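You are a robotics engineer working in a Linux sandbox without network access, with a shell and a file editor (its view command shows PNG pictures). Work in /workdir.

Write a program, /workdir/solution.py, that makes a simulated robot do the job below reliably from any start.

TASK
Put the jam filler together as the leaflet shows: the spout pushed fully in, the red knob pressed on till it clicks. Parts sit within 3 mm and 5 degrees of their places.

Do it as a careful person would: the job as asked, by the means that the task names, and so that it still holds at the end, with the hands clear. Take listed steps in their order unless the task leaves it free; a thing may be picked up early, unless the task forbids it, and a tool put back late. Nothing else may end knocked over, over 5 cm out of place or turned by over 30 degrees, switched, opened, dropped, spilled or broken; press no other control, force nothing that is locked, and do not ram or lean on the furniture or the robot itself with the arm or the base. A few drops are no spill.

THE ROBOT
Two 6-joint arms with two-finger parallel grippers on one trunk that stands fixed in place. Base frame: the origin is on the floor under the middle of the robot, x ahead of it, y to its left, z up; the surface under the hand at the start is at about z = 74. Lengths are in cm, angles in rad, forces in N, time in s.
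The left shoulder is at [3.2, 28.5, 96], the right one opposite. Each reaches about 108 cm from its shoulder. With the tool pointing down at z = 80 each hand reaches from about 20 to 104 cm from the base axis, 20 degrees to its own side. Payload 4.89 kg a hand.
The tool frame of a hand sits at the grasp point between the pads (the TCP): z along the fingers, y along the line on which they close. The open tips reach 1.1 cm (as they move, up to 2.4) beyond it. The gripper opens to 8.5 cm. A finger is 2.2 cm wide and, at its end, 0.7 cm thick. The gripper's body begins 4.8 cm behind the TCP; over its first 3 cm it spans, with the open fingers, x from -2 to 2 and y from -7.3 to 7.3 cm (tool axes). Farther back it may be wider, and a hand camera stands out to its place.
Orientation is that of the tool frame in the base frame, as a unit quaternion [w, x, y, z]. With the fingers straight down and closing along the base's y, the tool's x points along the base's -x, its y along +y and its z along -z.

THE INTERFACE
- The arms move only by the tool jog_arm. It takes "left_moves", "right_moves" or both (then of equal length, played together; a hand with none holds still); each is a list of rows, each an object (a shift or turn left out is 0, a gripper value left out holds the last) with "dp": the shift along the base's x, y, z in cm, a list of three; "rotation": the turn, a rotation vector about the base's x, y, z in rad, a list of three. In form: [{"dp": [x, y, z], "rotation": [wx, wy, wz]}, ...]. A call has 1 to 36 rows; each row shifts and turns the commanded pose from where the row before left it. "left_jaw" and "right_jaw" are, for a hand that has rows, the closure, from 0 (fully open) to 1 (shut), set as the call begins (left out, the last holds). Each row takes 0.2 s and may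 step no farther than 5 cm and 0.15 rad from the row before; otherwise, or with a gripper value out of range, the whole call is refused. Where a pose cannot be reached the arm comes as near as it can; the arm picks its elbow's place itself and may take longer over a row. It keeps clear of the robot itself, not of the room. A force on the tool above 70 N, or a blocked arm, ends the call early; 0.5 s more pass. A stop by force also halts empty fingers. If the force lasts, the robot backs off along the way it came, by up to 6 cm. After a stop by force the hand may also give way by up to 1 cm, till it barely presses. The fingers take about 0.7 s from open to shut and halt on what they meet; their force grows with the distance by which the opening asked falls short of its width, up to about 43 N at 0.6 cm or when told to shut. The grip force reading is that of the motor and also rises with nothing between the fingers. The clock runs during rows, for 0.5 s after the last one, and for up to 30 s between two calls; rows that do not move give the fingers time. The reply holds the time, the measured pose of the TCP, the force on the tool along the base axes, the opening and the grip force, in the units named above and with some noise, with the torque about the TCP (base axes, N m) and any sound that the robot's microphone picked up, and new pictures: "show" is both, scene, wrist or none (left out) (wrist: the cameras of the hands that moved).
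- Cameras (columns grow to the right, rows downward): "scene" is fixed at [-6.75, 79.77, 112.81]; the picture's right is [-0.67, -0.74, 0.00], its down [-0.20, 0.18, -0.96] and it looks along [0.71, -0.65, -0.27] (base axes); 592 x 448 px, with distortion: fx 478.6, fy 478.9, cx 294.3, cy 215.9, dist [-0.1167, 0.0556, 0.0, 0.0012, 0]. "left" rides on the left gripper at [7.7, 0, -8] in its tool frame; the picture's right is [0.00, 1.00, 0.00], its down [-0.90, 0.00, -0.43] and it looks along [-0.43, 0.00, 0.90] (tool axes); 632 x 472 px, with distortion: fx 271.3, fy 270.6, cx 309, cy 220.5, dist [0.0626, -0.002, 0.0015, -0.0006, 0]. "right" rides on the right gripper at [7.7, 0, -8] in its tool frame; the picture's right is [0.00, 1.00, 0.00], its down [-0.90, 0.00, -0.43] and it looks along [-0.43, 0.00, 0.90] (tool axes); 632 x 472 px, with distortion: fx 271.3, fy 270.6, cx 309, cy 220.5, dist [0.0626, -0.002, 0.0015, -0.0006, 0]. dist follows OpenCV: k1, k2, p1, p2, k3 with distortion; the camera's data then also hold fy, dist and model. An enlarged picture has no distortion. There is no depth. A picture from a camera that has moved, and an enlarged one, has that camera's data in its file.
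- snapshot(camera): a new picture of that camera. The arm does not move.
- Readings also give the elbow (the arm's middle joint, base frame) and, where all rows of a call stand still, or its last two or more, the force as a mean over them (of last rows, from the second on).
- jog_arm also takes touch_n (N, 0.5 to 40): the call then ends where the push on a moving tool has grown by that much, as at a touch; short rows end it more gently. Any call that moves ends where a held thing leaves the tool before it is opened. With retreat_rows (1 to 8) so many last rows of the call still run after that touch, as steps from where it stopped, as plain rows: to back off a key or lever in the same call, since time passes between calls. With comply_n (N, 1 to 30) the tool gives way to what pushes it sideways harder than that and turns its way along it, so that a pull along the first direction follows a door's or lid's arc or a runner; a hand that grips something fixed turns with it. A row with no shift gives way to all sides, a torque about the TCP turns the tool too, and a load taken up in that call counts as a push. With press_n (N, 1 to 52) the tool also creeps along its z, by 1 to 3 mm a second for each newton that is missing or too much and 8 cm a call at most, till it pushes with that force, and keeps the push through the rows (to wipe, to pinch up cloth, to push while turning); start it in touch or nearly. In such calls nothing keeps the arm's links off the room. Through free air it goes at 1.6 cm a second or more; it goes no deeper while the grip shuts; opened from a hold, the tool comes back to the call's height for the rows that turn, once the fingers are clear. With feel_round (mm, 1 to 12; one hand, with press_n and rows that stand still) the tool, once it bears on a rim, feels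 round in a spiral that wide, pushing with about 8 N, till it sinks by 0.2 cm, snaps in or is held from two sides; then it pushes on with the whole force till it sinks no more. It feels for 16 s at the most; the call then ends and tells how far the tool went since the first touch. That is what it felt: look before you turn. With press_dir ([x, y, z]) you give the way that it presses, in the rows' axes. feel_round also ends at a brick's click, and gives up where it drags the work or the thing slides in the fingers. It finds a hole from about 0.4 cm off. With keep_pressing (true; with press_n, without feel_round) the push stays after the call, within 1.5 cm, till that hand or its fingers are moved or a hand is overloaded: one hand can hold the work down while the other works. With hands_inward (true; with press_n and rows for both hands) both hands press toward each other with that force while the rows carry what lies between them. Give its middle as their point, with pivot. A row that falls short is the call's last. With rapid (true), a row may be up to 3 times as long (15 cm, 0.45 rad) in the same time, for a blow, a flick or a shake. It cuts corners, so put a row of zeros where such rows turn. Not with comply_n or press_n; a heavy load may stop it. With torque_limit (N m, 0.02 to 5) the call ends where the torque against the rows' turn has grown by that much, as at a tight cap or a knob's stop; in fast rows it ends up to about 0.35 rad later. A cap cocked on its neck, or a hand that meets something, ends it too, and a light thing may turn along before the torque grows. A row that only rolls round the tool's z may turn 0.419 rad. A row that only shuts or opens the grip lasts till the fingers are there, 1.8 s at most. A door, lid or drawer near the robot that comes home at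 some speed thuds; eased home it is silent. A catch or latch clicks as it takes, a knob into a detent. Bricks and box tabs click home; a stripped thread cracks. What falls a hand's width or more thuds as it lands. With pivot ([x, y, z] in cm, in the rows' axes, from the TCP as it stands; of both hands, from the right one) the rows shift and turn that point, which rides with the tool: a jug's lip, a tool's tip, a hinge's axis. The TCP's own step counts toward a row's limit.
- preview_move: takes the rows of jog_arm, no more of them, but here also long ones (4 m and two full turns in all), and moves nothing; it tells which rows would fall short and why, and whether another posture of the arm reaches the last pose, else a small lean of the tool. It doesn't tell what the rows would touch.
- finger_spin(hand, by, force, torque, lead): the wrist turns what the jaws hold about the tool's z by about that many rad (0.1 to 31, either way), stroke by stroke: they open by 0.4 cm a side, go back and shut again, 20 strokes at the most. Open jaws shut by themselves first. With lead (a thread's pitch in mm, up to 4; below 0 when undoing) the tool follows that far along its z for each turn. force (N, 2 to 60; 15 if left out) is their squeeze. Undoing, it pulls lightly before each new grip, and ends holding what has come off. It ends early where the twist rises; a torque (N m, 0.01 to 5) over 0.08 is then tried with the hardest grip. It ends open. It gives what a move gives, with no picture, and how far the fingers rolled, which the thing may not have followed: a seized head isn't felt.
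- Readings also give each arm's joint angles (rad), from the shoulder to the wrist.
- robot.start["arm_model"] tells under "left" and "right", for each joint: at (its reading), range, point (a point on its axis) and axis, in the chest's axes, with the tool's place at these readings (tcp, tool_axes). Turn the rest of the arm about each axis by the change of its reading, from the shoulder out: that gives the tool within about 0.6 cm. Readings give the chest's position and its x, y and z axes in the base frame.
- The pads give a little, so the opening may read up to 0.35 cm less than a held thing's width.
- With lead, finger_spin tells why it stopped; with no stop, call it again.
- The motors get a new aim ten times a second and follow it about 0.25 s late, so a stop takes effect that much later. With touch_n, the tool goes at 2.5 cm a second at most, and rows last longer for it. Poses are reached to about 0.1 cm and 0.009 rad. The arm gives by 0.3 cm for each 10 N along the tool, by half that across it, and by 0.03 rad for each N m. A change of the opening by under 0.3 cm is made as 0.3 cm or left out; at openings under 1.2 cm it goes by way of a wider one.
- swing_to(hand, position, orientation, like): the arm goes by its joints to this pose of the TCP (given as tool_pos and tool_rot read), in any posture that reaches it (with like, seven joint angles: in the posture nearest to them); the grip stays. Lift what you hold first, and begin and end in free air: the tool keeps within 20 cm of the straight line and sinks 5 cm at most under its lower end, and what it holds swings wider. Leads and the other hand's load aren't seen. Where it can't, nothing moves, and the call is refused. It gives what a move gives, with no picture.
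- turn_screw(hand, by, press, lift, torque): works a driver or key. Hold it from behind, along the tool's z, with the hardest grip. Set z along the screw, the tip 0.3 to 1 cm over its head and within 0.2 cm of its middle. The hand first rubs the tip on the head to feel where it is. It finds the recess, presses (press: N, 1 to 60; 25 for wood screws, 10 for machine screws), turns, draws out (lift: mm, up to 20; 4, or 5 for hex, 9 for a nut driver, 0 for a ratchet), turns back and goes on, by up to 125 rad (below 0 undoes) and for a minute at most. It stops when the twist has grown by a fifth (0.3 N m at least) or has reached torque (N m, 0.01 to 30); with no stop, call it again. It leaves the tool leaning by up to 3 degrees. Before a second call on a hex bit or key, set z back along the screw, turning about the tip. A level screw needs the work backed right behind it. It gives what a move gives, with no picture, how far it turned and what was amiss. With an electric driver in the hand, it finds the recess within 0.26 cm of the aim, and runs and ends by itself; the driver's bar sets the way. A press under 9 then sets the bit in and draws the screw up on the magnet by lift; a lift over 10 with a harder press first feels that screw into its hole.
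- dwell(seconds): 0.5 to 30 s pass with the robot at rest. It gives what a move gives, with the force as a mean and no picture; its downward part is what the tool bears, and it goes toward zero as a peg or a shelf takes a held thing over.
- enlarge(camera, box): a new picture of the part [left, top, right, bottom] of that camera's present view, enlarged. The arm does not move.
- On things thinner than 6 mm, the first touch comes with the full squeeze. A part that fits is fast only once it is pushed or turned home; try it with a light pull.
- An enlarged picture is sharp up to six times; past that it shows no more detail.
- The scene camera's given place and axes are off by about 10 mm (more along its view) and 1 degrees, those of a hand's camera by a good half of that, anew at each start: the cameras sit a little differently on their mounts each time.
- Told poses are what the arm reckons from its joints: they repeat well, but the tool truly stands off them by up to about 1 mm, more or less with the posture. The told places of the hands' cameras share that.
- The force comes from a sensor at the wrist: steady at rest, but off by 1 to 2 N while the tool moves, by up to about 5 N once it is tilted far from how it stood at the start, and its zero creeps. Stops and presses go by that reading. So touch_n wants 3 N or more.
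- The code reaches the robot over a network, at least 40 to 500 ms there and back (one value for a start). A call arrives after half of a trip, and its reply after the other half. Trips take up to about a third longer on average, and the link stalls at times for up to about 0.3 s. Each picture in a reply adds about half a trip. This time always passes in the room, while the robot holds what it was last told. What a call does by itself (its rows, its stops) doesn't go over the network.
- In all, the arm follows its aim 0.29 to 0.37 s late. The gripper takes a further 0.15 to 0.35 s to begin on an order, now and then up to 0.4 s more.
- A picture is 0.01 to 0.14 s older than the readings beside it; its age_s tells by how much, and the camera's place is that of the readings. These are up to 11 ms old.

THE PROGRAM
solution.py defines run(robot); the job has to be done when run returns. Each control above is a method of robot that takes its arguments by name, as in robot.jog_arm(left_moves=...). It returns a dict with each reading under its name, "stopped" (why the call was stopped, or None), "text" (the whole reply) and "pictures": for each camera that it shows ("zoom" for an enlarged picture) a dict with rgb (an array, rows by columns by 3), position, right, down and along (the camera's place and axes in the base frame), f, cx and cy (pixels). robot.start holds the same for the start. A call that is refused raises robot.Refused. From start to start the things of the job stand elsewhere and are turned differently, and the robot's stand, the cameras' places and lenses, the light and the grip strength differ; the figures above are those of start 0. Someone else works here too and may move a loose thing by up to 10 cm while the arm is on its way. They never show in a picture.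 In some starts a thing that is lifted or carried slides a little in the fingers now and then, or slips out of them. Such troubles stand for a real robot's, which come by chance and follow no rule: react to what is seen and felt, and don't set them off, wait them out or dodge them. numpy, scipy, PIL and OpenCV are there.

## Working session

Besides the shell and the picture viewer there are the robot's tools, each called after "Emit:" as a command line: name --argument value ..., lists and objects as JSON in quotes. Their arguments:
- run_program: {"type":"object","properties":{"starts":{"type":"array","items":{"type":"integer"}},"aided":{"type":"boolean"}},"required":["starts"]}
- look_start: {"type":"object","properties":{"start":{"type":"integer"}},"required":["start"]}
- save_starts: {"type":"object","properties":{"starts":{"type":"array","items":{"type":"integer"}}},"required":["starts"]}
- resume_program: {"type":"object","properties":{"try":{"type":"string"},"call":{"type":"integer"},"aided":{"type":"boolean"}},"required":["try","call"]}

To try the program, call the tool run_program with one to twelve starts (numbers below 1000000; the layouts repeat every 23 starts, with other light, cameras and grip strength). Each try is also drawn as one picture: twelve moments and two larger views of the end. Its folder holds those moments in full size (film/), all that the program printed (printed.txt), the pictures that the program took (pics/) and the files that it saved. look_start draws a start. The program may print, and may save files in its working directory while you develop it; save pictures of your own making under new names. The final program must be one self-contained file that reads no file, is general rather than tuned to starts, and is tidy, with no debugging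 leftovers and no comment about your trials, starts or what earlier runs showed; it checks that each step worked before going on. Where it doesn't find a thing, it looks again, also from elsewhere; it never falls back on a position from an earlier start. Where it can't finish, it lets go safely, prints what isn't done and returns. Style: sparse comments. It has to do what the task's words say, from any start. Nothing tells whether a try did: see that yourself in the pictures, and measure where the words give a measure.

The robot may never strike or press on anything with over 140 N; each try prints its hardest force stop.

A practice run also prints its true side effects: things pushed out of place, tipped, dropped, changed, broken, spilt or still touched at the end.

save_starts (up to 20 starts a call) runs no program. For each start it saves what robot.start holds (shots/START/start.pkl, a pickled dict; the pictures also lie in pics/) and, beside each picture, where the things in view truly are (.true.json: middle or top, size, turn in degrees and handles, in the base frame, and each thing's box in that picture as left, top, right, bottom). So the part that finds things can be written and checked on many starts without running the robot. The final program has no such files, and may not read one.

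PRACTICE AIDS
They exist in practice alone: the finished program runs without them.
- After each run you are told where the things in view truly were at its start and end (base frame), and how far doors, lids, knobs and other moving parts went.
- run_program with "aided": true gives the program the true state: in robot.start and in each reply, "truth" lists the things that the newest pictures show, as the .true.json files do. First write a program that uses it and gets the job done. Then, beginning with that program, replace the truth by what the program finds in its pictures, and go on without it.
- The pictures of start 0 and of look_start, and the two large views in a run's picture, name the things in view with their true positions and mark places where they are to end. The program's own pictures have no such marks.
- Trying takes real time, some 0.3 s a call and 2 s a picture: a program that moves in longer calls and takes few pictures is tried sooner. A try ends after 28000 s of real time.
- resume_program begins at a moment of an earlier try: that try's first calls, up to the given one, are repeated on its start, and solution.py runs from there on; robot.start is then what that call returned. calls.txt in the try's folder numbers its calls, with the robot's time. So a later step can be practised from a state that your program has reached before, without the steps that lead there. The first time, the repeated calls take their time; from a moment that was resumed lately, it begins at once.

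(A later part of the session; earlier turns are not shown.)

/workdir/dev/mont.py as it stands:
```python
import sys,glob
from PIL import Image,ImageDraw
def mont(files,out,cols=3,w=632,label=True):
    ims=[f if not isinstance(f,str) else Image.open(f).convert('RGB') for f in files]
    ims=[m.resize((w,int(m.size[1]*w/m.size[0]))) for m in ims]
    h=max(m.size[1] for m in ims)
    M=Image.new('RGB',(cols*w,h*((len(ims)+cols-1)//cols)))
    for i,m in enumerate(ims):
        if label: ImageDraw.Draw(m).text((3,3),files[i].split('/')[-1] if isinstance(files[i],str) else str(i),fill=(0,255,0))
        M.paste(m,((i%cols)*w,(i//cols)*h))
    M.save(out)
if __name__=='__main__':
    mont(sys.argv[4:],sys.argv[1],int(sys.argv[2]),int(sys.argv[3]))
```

```bash
cd /workdir; sed -n 1330,1880p solution.py
```

```text
    q, ok = hand.arm.joints(T)
    gap = np.where(ok, 3.0, -1.0)
    poses = [(shifted(T, share * way), width) for share in (0, 0.25, 0.6, 1)]
    poses += [(shifted(T, -back * T[:, :3, 2]), width + spare) for back in spare * RUN_UP * vec(0, 0.25, 0.6, 1)]
    strain = Arm.strain(q)
    for some, opening in poses:
        live = np.flatnonzero(gap > 0.07)
        if len(live):
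            gap[live] = np.minimum(gap[live], hand.gaps(some[live], opening, (name,), alone=True))
            strain[live] = np.maximum(strain[live], Arm.strain(hand.arm.joints(some[live])[0]))
    price = strain + np.maximum(0.6 - gap, 0) + 0.8 * (1 + T[:, 2, 2]) + 0.05 * np.abs(q[:, 5])
    return np.where(gap > 0.07, price, np.inf)


class Goal:
    """Poses for a part, each with a price, and the straight way by which it leaves them."""

    def __init__(self, poses, prices, way):
        self.poses, self.prices, self.way = np.array(poses), np.array(prices), way

    def ranked(self, hand, name, hold, width, spare=RELEASE_SPARE):
        """The tool poses and their prices, cheapest first."""
        axis = hold[:3, 2]
        T = self.poses @ inverse(frame(hold[:3, 3], bases(axis, np.cross(Y, axis) if abs(axis[1]) < 0.9 else Z)))
        price = rate(hand, name, T, width, spare, self.way) + self.prices
        return T[price.argsort()], np.sort(price)

    def approach(self, hand):
        """Carry the load to where its straight way begins; gives the tool pose at the way's end."""
        poses, prices = self.ranked(hand, hand.load, hand.hold, hand.width)
        for T in poses[prices < np.inf][:12:2]:
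            legs = hand.route(shifted(T, self.way), 300)
            if legs:
                hand.travel(shifted(T, self.way), legs)
                return T
        raise Trouble(f"no clear way for the {hand.load}")


def seat_goal(name, room):
    seat = room.pump @ SEATS[name]
    options = [(T, 0.3 * k) for k, lift in enumerate(RELEASES[name])
               for T in equivalents(name, seat @ frame(lift * Z)) if T[:3, 2] @ seat[:3, 2] > 0]
    return Goal(*zip(*options), seat[:3, 2] * (ENTRIES[name][0] + 2.5 - RELEASES[name][0]))


def rest_goal(name, room):
    """The part's holder, and poses just over roomy places on the board; best those that face up or the robot."""
    options = [(T, 0.0) for T in equivalents(name, room.board @ HOLDERS[name])] if name in HOLDERS else []
    grid = Block((-13, -22, 0), (4, 22, 0)).grid(2.0)
    spots, edge = apply(room.board, grid), ((12.5, 26) - np.abs(grid[:, :2] + (4.5, 0))).min(1)
    inland = np.minimum(edge - 0.5 * SHAPES[name].radius, (grid[:, 0] - TABLE.centre[0] + TABLE.half[0]) / 3)
    others = [(Body(*BOARD.shapes[1:]), room.board)]
    others += [(shape, T) for shape, T in room.obstacles(skip=(name,)) if shape not in (BOARD, SURROUNDS)]
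    for tilt, yaw in itertools.product(SET_DOWN[name], range(0, 360, 20)):
        T = resting(name, tilt, yaw)
        free = clearance(others, apply(T, SKINS[name][::3]) + spots[:, None], enough=5.0)
        free = np.minimum(free, inland) + 0.3 * RNG.random(len(free))
        for _ in range(3):
            if free.max() > 1.3:
                price = angle(T[:3, 2], vec(-0.4, 0, 1)) / 25 + (5 - free.max()) / 4
                options += [(shifted(T, spots[free.argmax()] + 0.25 * Z) @ spin, price) for spin in SPINS[::18]]
            free[length(spots - spots[free.argmax()]) < 7] = 0
    if not options:
        raise Trouble(f"no room to set the {name} down")
    return Goal(*zip(*options), 4 * Z)


def choose(name, hands, room, goal, kind=grips):
    """The best hand, grip and tool pose for taking a part to a goal, or None."""
    poses, lift = equivalents(name, room.parts[name]), room.way_out(name, room.parts[name])
    source, best, cheapest = Goal(poses, np.zeros(len(poses)), lift), None, np.inf
    for grip in kind(name):
        if grip.price + goal.prices.min() + 0.2 > cheapest:
            break
        for hand in hands:
            T, prices = source.ranked(hand, name, grip.hold, grip.width, grip.spare)
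            if prices[0] + grip.price < cheapest:
                price = prices[0] + grip.price + goal.ranked(hand, name, grip.hold, grip.width)[1][0]
                if price < cheapest:
                    best, cheapest = (hand, grip, T[0]), price
    return best


# ---------------------------------------------------------------- the job

# Sight, turn of the picture, distance and spot in the picture for the looks that calibrate a camera.
CALIBRATION = (((0.15, 0, -1), 0, 34, (0, -0.3)), ((0.5, -0.2, -1), 70, 26, (0.5, -0.1)),
               ((0.6, 0.5, -1), 40, 28, (-0.5, -0.2)), ((0.9, 0, -1), 0, 24, (0, 0.1)),
               ((0.5, -0.6, -1), -60, 28, (0.45, -0.35)), ((0.4, 0, -1), -80, 25, (-0.5, 0)))


class Job:
    def __init__(self, robot):
        self.room = Room()
        self.left, self.right = self.hands = [Hand(robot, side, self.room) for side in ("left", "right")]
        self.left.other, self.right.other = self.right, self.left
        self.scene = Camera(robot, "scene", np.eye(4))
        self.leads, self.done, self.offered, self.clicked = {}, [], None, False

    # Looking

    def from_afar(self, point, radius):
        return self.scene.picture(np.eye(4), self.left.blinds() + self.right.blinds(), point, radius)

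    def find_board(self):
        views = [hand.picture() for hand in self.hands]
        for hand, y, lean in ((self.right, -18, 20), (self.left, 8, 25), (self.right, -35, 30), (None, 0, 0)):
            stand = find_by_plate(STAND, views)
            if stand and stand.score > 0.15:
                self.room.board = self.room.pump = stand.T
                self.room.leaflet = find_leaflet(views, stand.T).T
                return
            if hand:
                hand.other.park()
                hand.travel(frame((58, y, 112), turn(Y, -lean) @ DOWN))
                views = [hand.picture(), views[0]]
        raise Trouble("the pump is not to be seen")

    def overview(self, hand, scatter=0.0):
        """Two wide views of the hand's side of the board."""
        hand.other.park()
        hand.jog(width=WIDE, still=1)
        views, flip = [], hand.arm.mirror * (1, -1, 1)
        for point, eye in (((-5, 24, 0), (-18, 30, 38)), ((-5, 12, 0), (-18, 0, 38))):
            point, eye = apply(self.room.board, (flip * point, flip * eye))
            hand.face(point, 42, point - eye + scatter * RNG.normal(size=3) * (1, 1, 0), 0.15, (0, -0.25), Y)
            views.append(hand.picture(point, 24))
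        return views

    def survey(self):
        """Find the board, learn how the cameras sit, and take stock of the parts."""
        room, wide, shots = self.room, [], []
        self.find_board()
        for hand in (self.right, self.left):
            wide += [(hand, view) for view in self.overview(hand)]
            barrel, flip = apply(room.pump, 5.5 * Z), hand.arm.mirror * (1, -1, 1)
            for sight, yaw, distance, spot in CALIBRATION:
                if hand.face(barrel, distance, flip * sight, 0.25, spot, turn(Z, flip[1] * yaw) @ Y, skip=("pump",)):
                    shots.append((hand, hand.picture(barrel, 6)))
        room.board = room.pump = calibrate(shots, room.pump)
        for hand, view in wide:
            view.remount(hand.camera.mount)
        room.surveyed = True
        self.take_stock([view for _, view in wide])
        self.left.park()
        self.calibrate_scene()

    def get_bearings(self):
        for _ in range(4):
            try:
                return self.survey()
            except Trouble as trouble:
                print(trouble)
        raise Missing("the pump can't be made out")

    def calibrate_scene(self):
        room = self.room
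        for shape, point, radius, leeway in ((STAND, (-4, 0, 0), 22, freedom(2, 1, 1)),
                                             (PUMP, (-1, 0, 4), 9, freedom(0.3, 0.1, 0.1))):
            view = self.from_afar(apply(room.pump, point), radius)
            view.screens = room.blinds(skip=("pump",))[1:]
            fit = best_of(Fit(shape, room.pump, [view], leeway, points=700) for _ in range(6))
            self.scene.mount = inverse(view.told) @ room.pump @ inverse(fit.T) @ view.T

    def assembly(self, names):
        return [(SHAPES[name], inverse(self.room.pump) @ self.room.parts[name]) for name in names if name in self.done]

    def find_pump(self):
        """Look for the pump anew; what is already fitted has gone with it."""
        room = self.room
        for scatter in (0, 5, 10):
            views = [view for hand in self.hands for view in self.overview(hand, scatter)]
            fit = find_by_plate(Body(*PUMP.shapes, *self.assembly(("plunger", "hopper", "cover"))), views)
            if fit and fit.score > 0.2:
                room.parts.update({name: fit.T @ inverse(room.pump) @ room.parts[name] for name in self.done})
                room.pump = fit.T
                room.board = best_of(Fit(BOARD, T, views, freedom((0.5, 0.5, 0), 0, 1), points=700)
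                                     for T in (room.board, fit.T)).T
                self.take_stock(views)
                return
        raise Missing("the pump is nowhere to be seen")

    def take_stock(self, views, wanted=None):
        """Bring the room up to date, and note where each loose part may be."""
        room = self.room
        room.leaflet = find_leaflet(views, room.board).T
        for name in [name for name in LIKELY if name not in self.done]:
            guesses = [room.parts.pop(name)] if name in room.parts else []
            guesses += [room.board @ HOLDERS[name]] if name in HOLDERS else []
            fits = [refit(name, T, views, room, 0.25, 2) for T in guesses]
            fits = sorted((fit for fit in fits if fit.score > LIKELY[name]), key=lambda fit: -fit.score)
            if not fits or name in (wanted, "spring"):
                fits += search(name, views, room, enough=0.5)
            self.leads[name] = []
            for fit in fits:
                if all(length(fit.centre - middle(name, T)) > 2 for T in self.leads[name]):
                    self.leads[name].append(fit.T)
            if fits and (name == "spring" or fits[0].score > 0.7 * LIKELY[name]):
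                room.parts[name] = fits[0].T

    def credible(self, name, fit):
        """Whether a close fit is the part itself: it meets enough edges and cuts into nothing that is fitted."""
        stack = Body(*PUMP.shapes, *self.assembly(("plunger", "hopper", "cover", "knob")))
        gap = clearance([(stack, self.room.pump)], apply(fit.T, SKINS[name]))
        on_hopper = name == "cover" and length((fit.T - self.room.pump @ SEATS[name])[:3, 3]) < 5
        return fit.score > SURE[name] and gap > -0.6 and (not on_hopper or plain_top(fit.T, fit.views[0]))

    def inspect(self, name, T):
        """A part's pose from two close views, if it is near T."""
        centre, radius = middle(name, T), SHAPES[name].radius
        marks = apply(T, SKINS[name][::12]) + 0.2 * Z
        views = []
        for hand in sorted(self.hands, key=lambda hand: abs(hand.arm.base[1] - centre[1] - 5)):
            for side in (-1, 1):
                if len(views) < 2:
                    hand.other.park()
                    sight = vec(0.45, 0.45 * side, -1)
                    if hand.face(centre, 18 + radius, sight, marks=marks, skip=(name,), most=0.6, unlike=views):
                        views.append(hand.picture(centre, radius + 1.5))
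        fit = identify(name, T, views, self.room)
        clear = len(fit.scores) == 2 and min(fit.scores) > 0.5 * SURE[name]
        return fit.T if clear and self.credible(name, fit) else None

    def locate(self, name):
        for attempt in range(4):
            if attempt:
                views = [view for hand in self.hands for view in self.overview(hand, 5 * (attempt - 1))]
                self.take_stock(views, name)
            known = [self.room.parts[name]] if name in self.room.parts and not attempt else []
            for T in known or self.leads.pop(name, [])[:3]:
                self.room.parts[name] = T
                T = self.inspect(name, T)
                if T is not None:
                    self.room.parts[name] = T
                    return
                del self.room.parts[name]
        raise Missing(f"the {name} is nowhere to be seen")

    def second_view(self, hand, name, T, point, radius):
        """A view of a part from afar or, where that is blocked, from the other hand."""
        other, marks = hand.other, apply(T, SKINS[name][::8])
        if other.facing is None or length(other.facing - point) > 3:
            eye = (self.scene.lens @ self.scene.mount)[:3, 3]
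            seen = in_sight(marks, eye, self.room.blinds(skip=(name,)) + hand.blinds() + other.blinds(), 0.08)
            sight = other.arm.mirror * (0.4, 1, -0.7)
            if seen.mean() > 0.35 or not other.face(point, 30, sight, 0.6, marks=marks, skip=(name,), most=0.65):
                return self.from_afar(point, radius)
        return other.picture(point, radius)

    def register(self, hand, views):
        """Set each view right by the pump in it."""
        room = self.room
        body = Body(*BARREL.shapes, *self.assembly(("hopper", "cover")))
        load = [(SHAPES[hand.load], hand.pose @ hand.hold)] if hand.load not in (None, "spring") else []
        found = missed = False
        for view in views:
            view.screens = room.blinds(skip=("pump", *{"hopper", "cover"} & set(self.done))) + load
            across = np.vstack([along(view.eye, apply(room.pump, 8 * Z) - view.eye)[:3, :2], np.zeros((3, 2))])
            fit = Fit(body, room.pump, [view], 0.25 * across, points=450)
            if fit.count > 30 and fit.score > 0.35:
                view.slide((room.pump - fit.T)[:3, 3])
                found = True
            missed |= fit.count > 80 and fit.score < 0.25
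        if missed and not found:
            raise PumpMoved("the pump is not where it was")
        return views

    def seated(self, name):
        """Whether a look shows the part in its place."""
        room, seat = self.room, self.room.pump @ SEATS[name]
        hand = min(self.hands, key=lambda hand: length(hand.pose[:3, 3] - seat[:3, 3]))
        hand.other.park()
        if name in ("ball", "spring"):
            mouth = apply(room.pump, 8.6 * Z)
            hand.face(mouth, 19, vec(0.17, 0, -1), 0.03, skip=("pump",))
            if not in_bore(name, *self.register(hand, [hand.picture(mouth, 3.5)]), room.pump):
                return False
            room.parts[name] = seat
            return True
        centre = middle(name, seat)
        point = centre - 2 * Z * (name != "spout")
        hand.face(centre, 24, hand.arm.mirror * (0.5, 0.5, -1), skip=(name, "pump"))
        views = self.register(hand, [hand.picture(point, 8), self.second_view(hand, name, seat, point, 8)])
        fit = best_of(refit(name, seat, views, room, *leeway) for leeway in ((0.12, 1.5), (0.3, 3), (0.8, 6)))
        if not self.credible(name, fit):
            return False
        room.parts[name], off = fit.T, fit.centre - centre
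        # The plunger may lean in the bore until the cover centres it.
        within = 0.55 if name == "plunger" else 0.3
        return length(off) < within and off @ seat[:3, 2] < 0.22 and angle(fit.T[:3, 2], seat[:3, 2]) < 5

    # Handling

    def pick(self, hand, grip, T):
        name, room = grip.name, self.room
        hand.other.park()
        hand.jog(width=grip.width + grip.spare, still=1)
        hand.travel(shifted(T, -grip.spare * RUN_UP * T[:3, 2]))
        part = room.parts[name]
        if name == "spring" and (T @ grip.hold)[:3, 2] @ part[:3, 2] < 0:
            part = part @ FLIP
        view = hand.picture(middle(name, part), SHAPES[name].radius + 1)
        view.screens = room.blinds(skip=(name,))
        if in_sight(apply(part, SKINS[name]) + 0.2 * Z, view.eye, view.screens).mean() > 0.55:
            leeway = freedom((0.2, 0.2, 0.02), 0, 30 * (name == "spring"), part[:3, 2])
            fit = best_of(Fit(LOOKS[name], part, [view], leeway) for _ in range(2))
            if fit.score < 0.8 * SURE[name]:
                raise Trouble(f"the {name} is not where it was")
            T, part = shifted(T, fit.centre - middle(name, part)), fit.T
        room.parts[name], way = part, room.way_out(name, part)
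        hand.jog([shifted(T, -0.7 * grip.spare * RUN_UP * T[:3, 2])], pace=1.0)
        if hand.jog([T], pace=0.5, touch_n=5, still=1) and length((hand.pose - T)[:3, 3]) > 0.3:
            hand.jog([shifted(hand.aim, -3 * T[:3, 2])], pace=1.0)
            raise Trouble(f"the fingers met something on their way to the {name}")
        hand.jog(width=0, still=3)
        hand.width = grip.width
        if not max(0.45 * grip.width, grip.width - 0.45) < hand.opening < grip.width + 0.4:
            hand.width = max(hand.opening, grip.width)
            hand.let_go()
            raise Trouble(f"the fingers missed the {name}")
        del room.parts[name]
        hand.load, hand.hold = name, motion(inverse(T) @ part, grip.hold) @ inverse(T) @ part
        if hand.jog([shifted(hand.aim, way)], pace=0.5, touch_n=12):
            raise Trouble(f"the {name} does not come free")

    def set_down(self, hand, goal):
        hand.jog([shifted(goal.approach(hand), -0.7 * Z)], pace=0.15, touch_n=4, still=2)
        self.room.parts[hand.load] = hand.pose @ hand.hold
        hand.let_go()

    def lead_in(self, name, back):
        """The part's pose that far back from its seat; the cover and the knob go by the plunger's pin."""
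        room = self.room
        T = room.pump @ SEATS[name] @ frame(back * Z)
        if name in ("cover", "knob"):
            pin = apply(room.parts["plunger"], 12.6 * Z)
            share = min(back / ENTRIES[name][0], 1) if name == "cover" else 1
            T = shifted(T, share * (pin - T[:3, 3]) * (1, 1, 0))
        return T

    def sight_load(self, hand, entry, closely):
        """See how the load lies in the fingers; it may have slid, or swung about the line between the pads."""
        name, room, held = hand.load, self.room, hand.pose @ hand.hold
        point, radius = self.lead_in(name, entry + 1)[:3, 3], max(4, SHAPES[name].radius)
        second = self.second_view(hand, name, held, point, radius) if closely else self.from_afar(point, radius)
        views = self.register(hand, [hand.picture(point, radius), second])
        fits = [refit(name, held, views, room, *leeway) for leeway in ((0.1, 1), (0.3, 3))]
        if name in ("plunger", "spout"):
            T = best_of(fits).T
            fits += [refit(name, T @ frame(by * Z), views, room, 0.25, 1) for by in (-0.7, 0.7, -1.4, 1.4)]
        fit = next(fit for fit in fits if fit.score > best_of(fits).score - 0.03)
        if fit.score < 1.3 * SURE[name]:
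            pads = apply(hand.pose, (fingertip(hand.width) - 0.8) * Z)
            seeds = (nudged(held, np.r_[0, 0, 0, a * hand.pose[:3, 1]], pads) for a in np.arange(-4, 5) * 0.2)
            other = best_of(refit(name, T, views, room, 0.6, 5) for T in seeds)
            if other.score > max(1.15 * fit.score, 0.4) and other.count > 0.6 * fit.count:
                fit = other
        if max(fit.scores, default=0) < 0.8 * SURE[name]:
            raise Trouble(f"the {name} can't be made out in the fingers")
        hand.hold = inverse(hand.pose) @ fit.T
        if name in ("cover", "knob") and closely:
            room.parts[name] = fit.T
            plunger = refit("plunger", room.parts["plunger"], views, room, 0.06, 0.6)
            del room.parts[name]
            if plunger.score > 0.8 * SURE["plunger"]:
                room.parts["plunger"] = plunger.T

    def bring(self, hand):
        """Carry the load to where it can go straight in."""
        name = hand.load
        goal = seat_goal(name, self.room)
        for _ in range(3):
            hold = hand.hold
            goal.approach(hand)
            self.sight_load(hand, ENTRIES[name][0], False)
            if angle(hold[:3, 2], hand.hold[:3, 2]) < 6 and length((hold - hand.hold)[:3, 3]) < 1:
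                hand.jog([hand.bringing(self.lead_in(name, entry + 0.8)) for entry in ENTRIES[name]],
                         pace=0.5, still=2, touch_n=6)
                return
        raise Trouble(f"the {name} keeps sliding in the fingers")

    def align(self, hand, entry):
        """Hold the load just short of its entry, in line by sight."""
        for _ in range(4):
            self.sight_load(hand, entry, True)
            goal = hand.bringing(self.lead_in(hand.load, entry + 0.8))
            change = difference(goal, hand.pose)
            if length(change[3:]) > 0.2:
                break
            hand.jog([goal], pace=0.5, still=2, touch_n=6)
            if length(change[:3]) < 0.5 and length(change[3:]) < 0.05:
                return
        raise Trouble(f"the {hand.load} won't come into line")

    def push(self, hand, entry, release):
        """Slide the load in from its entry, feeling round where it catches; whether it went far enough."""
        name = hand.load
        seat = self.lead_in(name, 0)

        def short_by():
            return (hand.pose @ hand.hold - seat)[:3, 3] @ seat[:3, 2] - RELEASES[name][-1]

        beyond = 0 if release > 0.5 else 0.35 if name == "spout" else 0.25
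        stops = [back for back in (entry + 0.3, entry - 1.5) if back > release + 0.5] + [release - beyond]
        stopped = hand.jog([hand.bringing(self.lead_in(name, back)) for back in stops], pace=0.15, touch_n=6, still=3)
        if stopped and short_by() > 0.2:
            stopped = hand.jog([hand.bringing(self.lead_in(name, stops[-1]))], pace=0.1, touch_n=5, still=3)
        if stopped and short_by() > 0.2:
            hand.jog(still=3, press_n=7, feel_round=3, press_dir=(-seat[:3, 2]).tolist())
        return short_by() < 0.25

    def insert(self, hand):
        name, entry = hand.load, ENTRIES[hand.load][-1]
        self.offered = name
        self.bring(hand)
        hand.heard_click = False
        for _ in range(3):
            self.align(hand, entry)
            ends = np.array([hand.bringing(self.lead_in(name, back)) for back in RELEASES[name]])
            free = np.flatnonzero(hand.gaps(ends, skip=(name,), alone=True) > -0.1)
            if not len(free):
                raise Trouble(f"the {name} has slid too far in the fingers")
            if self.push(hand, entry, RELEASES[name][free[0]]):
                self.room.parts[name] = self.lead_in(name, 0)
                hand.let_go()
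                self.clicked = hand.heard_click
                return
            hand.jog([hand.bringing(self.lead_in(name, entry + 1.0))], pace=0.5, still=2)
        raise Trouble(f"the {name} does not go in")

    def press_knob(self):
        """Press on the knob's top with the shut fingers until it clicks."""
        top = apply(self.room.parts["knob"], 3.1 * Z)
        options = []
        for hand, lean in itertools.product(self.hands, (0, 10, -10, 20, -20)):
            hold = frame((-np.sign(lean), 0, fingertip(0)), turn(Y, 180 - lean))
            T, prices = Goal(frame(top) @ SPINS, np.zeros(len(SPINS)), 3 * Z).ranked(hand, "knob", hold, 0, 0)
            options.append((prices[0] + abs(lean) / 20, hand, T[0]))
        price, hand, T = min(options, key=lambda option: option[0])
        if price == np.inf:
            raise Trouble("no way to press the knob")
        hand.other.park()
        hand.travel(shifted(T, 3 * Z))
        hand.jog(width=0.15, still=2)
        hand.heard_click = False
        for force in (22, 30, 40):
            hand.jog([shifted(T, 0.6 * Z)], pace=0.6, still=1)
            stopped = hand.jog([shifted(T, -(0.3 + 0.065 * force) * Z)], pace=0.1, touch_n=force, still=2)
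            if hand.heard_click:
                break
        else:
            print("no click was heard from the knob")
        self.clicked = hand.heard_click or bool(stopped)
        hand.jog([shifted(T, 3 * Z)], pace=1.0)

    def lay_out(self, name):
        goal = rest_goal(name, self.room)
        plan = choose(name, self.hands, self.room, goal) or choose(name, self.hands, self.room, goal, slant_grips)
        if not plan:
            raise Trouble(f"the {name} can't be taken where it lies")
        self.pick(*plan)
        self.set_down(plan[0], goal)

    def add(self, name):
        """Put a part in, if need be after laying it where it can be taken in a way that serves."""
        for _ in range(4):
            self.locate(name)
            plan = choose(name, self.hands, self.room, seat_goal(name, self.room))
            if plan:
                self.pick(*plan)
                return self.insert(plan[0])
            self.lay_out(name)
        raise Trouble(f"no grip on the {name} serves")

    def look_ahead(self, name):
        """Lay a part within reach now if the stack on the pump would later be in the arms' way."""
        room, parts = self.room, self.room.parts
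        if name not in parts:
            return
        try:
            goal = rest_goal(name, room)
            room.parts = {**parts, **{other: room.pump @ SEATS[other] for other in ("plunger", "hopper", "cover")}}
            plan = choose(name, self.hands, room, goal)
            room.parts = parts
            if not plan:
                self.locate(name)
                self.lay_out(name)
        except Trouble as trouble:
            print(trouble)
            self.empty_hands()

    def fitted(self, name):
        if name == "knob" and not self.clicked:
            if not self.seated(name):
                return False
            self.press_knob()
        return self.seated(name) and (name != "knob" or self.clicked)

    def empty_hands(self):
        for hand in self.hands:
            hand.wary = True
            for _ in range(3):
                try:
                    if hand.load:
                        hand.other.park()
                        way = self.room.way_out(hand.load, hand.pose @ hand.hold)
                        hand.jog([shifted(hand.aim, way)], pace=0.5, touch_n=10)
                        self.set_down(hand, rest_goal(hand.load, self.room))
                except Trouble as trouble:
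                    print(trouble)
            if hand.load:
                hand.load = None
                hand.jog([shifted(hand.aim, (SURFACE - hand.aim[2, 3]) * Z)], pace=0.3, touch_n=4)
                hand.let_go()
            hand.wary = False

    def fit(self, name):
        """Fit one part. After a mishap it may be in place all the same, so look first."""
        trouble = None
        for _ in range(7):
            try:
                if isinstance(trouble, PumpMoved):
                    self.find_pump()
                if not (self.offered == name and self.fitted(name)):
                    self.add(name)
                    if not self.fitted(name):
                        raise Trouble(f"the {name} does not sit in its place")
                self.done.append(name)
                return
            except Trouble as error:
                trouble = error
                print(trouble)
                self.empty_hands()
        raise Trouble(f"the {name} could not be fitted")


def run(robot):
    job = Job(robot)
    try:
        job.get_bearings()
        for name in SHAPES:
            if name == "plunger":
                job.look_ahead("knob")
            job.fit(name)
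    except (Trouble, Missing, robot.Refused) as trouble:
        print(f"Stopped: {trouble}. Not fitted: {', '.join(name for name in SHAPES if name not in job.done)}.")
    for step in (job.empty_hands, job.left.park, job.right.park):
        try:
            step()
        except (Trouble, robot.Refused) as trouble:
            print(trouble)
```

View /workdir/runs/057_start292/film.png

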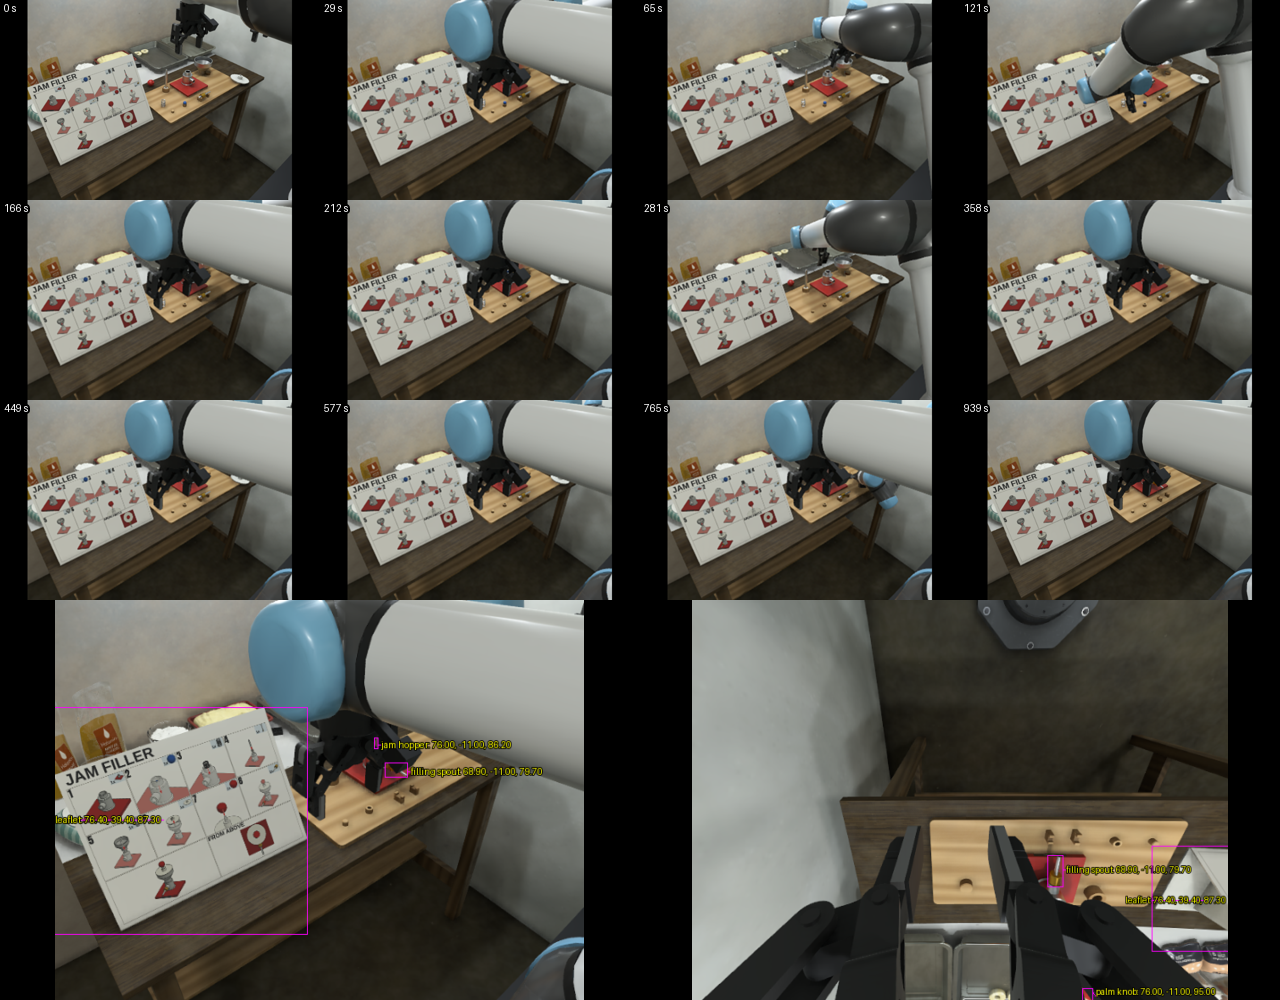

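```bash
cd /workdir; awk '$1>=115 && $1<=215' runs/055_start273/calls.txt | tr '\n' ';'; echo; ls runs/055_start273/pics/*.png | tail -30 | tr '\n' ' '; ls runs/055_start273/film
```

```text
115 322.7 s jog_arm;116 324.4 s jog_arm;117 326.8 s jog_arm;118 329.7 s jog_arm;119 330.0 s enlarge;120 330.5 s enlarge;121 335.9 s jog_arm;122 342.3 s jog_arm;123 342.6 s enlarge;124 344.9 s jog_arm;125 345.2 s enlarge;126 355.2 s jog_arm;127 356.6 s jog_arm;128 360.8 s jog_arm;129 361.0 s enlarge;130 362.9 s jog_arm;131 365.9 s jog_arm;132 367.8 s jog_arm;133 370.4 s jog_arm;134 376.5 s jog_arm;135 376.8 s enlarge;136 377.2 s enlarge;137 382.5 s jog_arm;138 382.8 s enlarge;139 383.2 s enlarge;140 388.9 s jog_arm;141 389.2 s enlarge;142 389.7 s enlarge;143 393.4 s jog_arm;144 404.2 s jog_arm;145 411.1 s jog_arm;146 412.9 s jog_arm;147 415.3 s jog_arm;148 417.5 s jog_arm;149 417.8 s enlarge;150 418.3 s enlarge;151 423.2 s jog_arm;152 429.5 s jog_arm;153 429.8 s enlarge;154 436.1 s jog_arm;155 441.9 s jog_arm;156 442.2 s enlarge;157 451.1 s jog_arm;158 452.7 s jog_arm;159 456.9 s jog_arm;160 457.2 s enlarge;161 459.0 s jog_arm;162 462.0 s jog_arm;163 464.1 s jog_arm;164 466.7 s jog_arm;165 470.2 s jog_arm;166 470.4 s enlarge;167 470.9 s enlarge;168 475.4 s jog_arm;169 475.7 s enlarge;170 476.1 s enlarge;171 479.9 s jog_arm;172 485.2 s jog_arm;173 486.9 s jog_arm;174 489.4 s jog_arm;175 491.4 s jog_arm;176 491.7 s enlarge;177 492.2 s enlarge;178 500.8 s jog_arm;179 501.1 s enlarge;180 505.7 s jog_arm;181 506.0 s enlarge;182 509.4 s jog_arm;183 511.0 s jog_arm;184 511.3 s enlarge;185 513.1 s jog_arm;186 516.1 s jog_arm;187 518.1 s jog_arm;188 520.2 s jog_arm;189 527.4 s jog_arm;190 527.7 s enlarge;191 528.2 s enlarge;192 535.4 s jog_arm;193 535.7 s enlarge;194 536.1 s enlarge;195 539.3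 s jog_arm;196 544.7 s jog_arm;197 546.9 s jog_arm;198 549.3 s jog_arm;199 553.0 s jog_arm;200 553.3 s enlarge;201 553.8 s enlarge;202 560.9 s jog_arm;203 561.2 s enlarge;204 565.1 s jog_arm;205 565.4 s enlarge;206 569.3 s jog_arm;207 572.1 s jog_arm;208 572.4 s enlarge;209 574.3 s jog_arm;210 577.2 s jog_arm;211 579.4 s jog_arm;212 581.2 s jog_arm;213 589.5 s jog_arm;214 589.8 s enlarge;215 590.3 s enlarge;
runs/055_start273/pics/290_zoom.png runs/055_start273/pics/295_zoom.png runs/055_start273/pics/304_zoom.png runs/055_start273/pics/305_zoom.png runs/055_start273/pics/309_zoom.png runs/055_start273/pics/311_zoom.png runs/055_start273/pics/314_zoom.png runs/055_start273/pics/316_zoom.png runs/055_start273/pics/320_zoom.png runs/055_start273/pics/322_zoom.png runs/055_start273/pics/326_zoom.png runs/055_start273/pics/329_zoom.png runs/055_start273/pics/334_zoom.png runs/055_start273/pics/341_zoom.png runs/055_start273/pics/342_zoom.png runs/055_start273/pics/345_zoom.png runs/055_start273/pics/346_zoom.png runs/055_start273/pics/354_zoom.png runs/055_start273/pics/355_zoom.png runs/055_start273/pics/362_zoom.png runs/055_start273/pics/363_zoom.png runs/055_start273/pics/366_zoom.png runs/055_start273/pics/368_zoom.png runs/055_start273/pics/373_zoom.png runs/055_start273/pics/379_zoom.png runs/055_start273/pics/380_zoom.png runs/055_start273/pics/382_zoom.png runs/055_start273/pics/383_zoom.png runs/055_start273/pics/389_zoom.png runs/055_start273/pics/390_zoom.png 00_0s.png
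01_26s.png
02_54s.png
03_135s.png
04_174s.png
05_229s.png
06_293s.png
07_376s.png
08_480s.png
09_664s.png
10_847s.png
11_1004s.png
```

View /workdir/runs/055_start273/film.png

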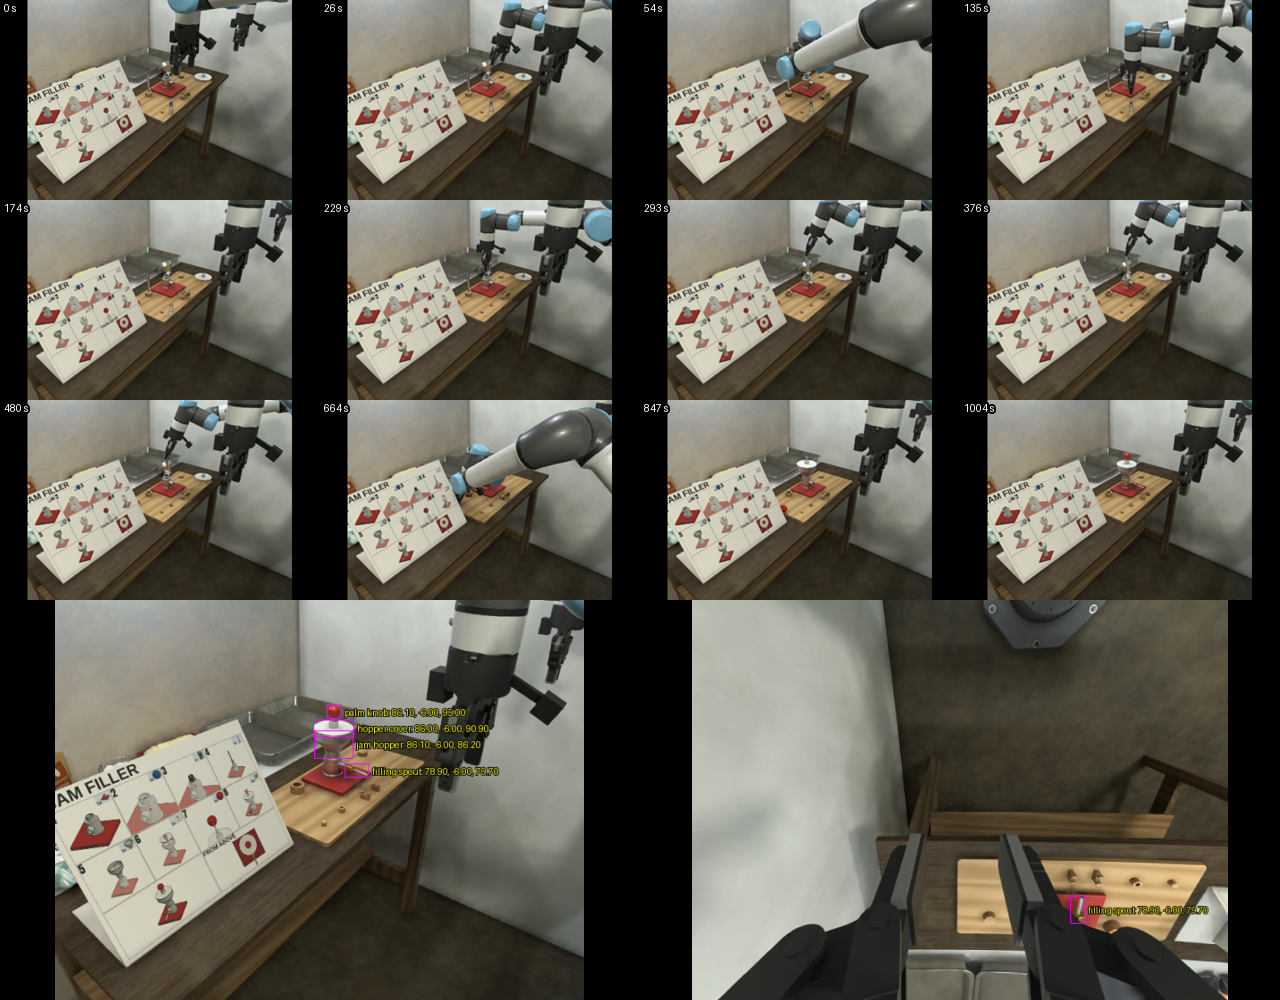

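```bash
cd /workdir; awk '$1>=95 && $1<=116' runs/055_start273/calls.txt | tr '\n' ';'; echo; ls runs/055_start273/pics/*.png | xargs -n1 basename | awk -F_ '$1>=98 && $1<=175' | tr '\n' ' '; echo; P=runs/055_start273/pics; python3 dev/mont.py /tmp/m273.png 6 260 $P/101_zoom.png $P/102_zoom.png $P/105_zoom.png $P/106_zoom.png $(ls $P/*.png | awk -F/ '{split($NF,a,"_"); if (a[1]>=131 && a[1]<=170) print}')
```

```text
95 262.8 s enlarge;96 273.2 s jog_arm;97 274.5 s jog_arm;98 278.8 s jog_arm;99 279.0 s enlarge;100 280.9 s jog_arm;101 283.8 s jog_arm;102 286.0 s jog_arm;103 288.6 s jog_arm;104 292.9 s jog_arm;105 293.2 s enlarge;106 293.7 s enlarge;107 299.6 s jog_arm;108 299.9 s enlarge;109 300.4 s enlarge;110 303.8 s jog_arm;111 304.1 s enlarge;112 304.6 s enlarge;113 308.3 s jog_arm;114 315.8 s jog_arm;115 322.7 s jog_arm;116 324.4 s jog_arm;
101_zoom.png 102_zoom.png 105_zoom.png 106_zoom.png 113_zoom.png 117_zoom.png 119_zoom.png 124_zoom.png 131_zoom.png 132_zoom.png 134_zoom.png 135_zoom.png 137_zoom.png 138_zoom.png 146_zoom.png 147_zoom.png 151_zoom.png 153_zoom.png 158_zoom.png 165_zoom.png 166_zoom.png 168_zoom.png 169_zoom.png 171_zoom.png 172_zoom.png 
```

View /tmp/m273.png

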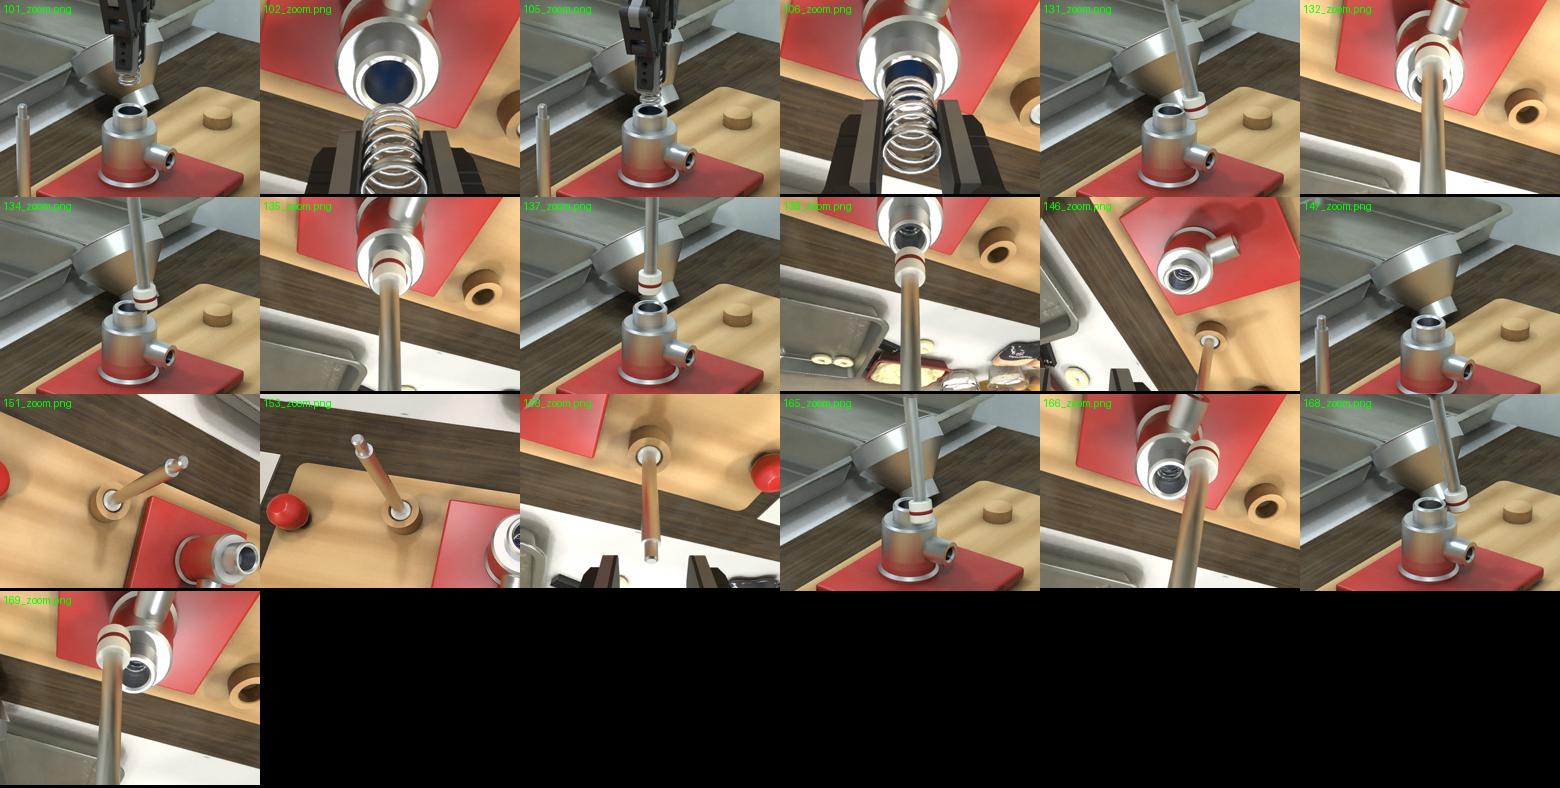

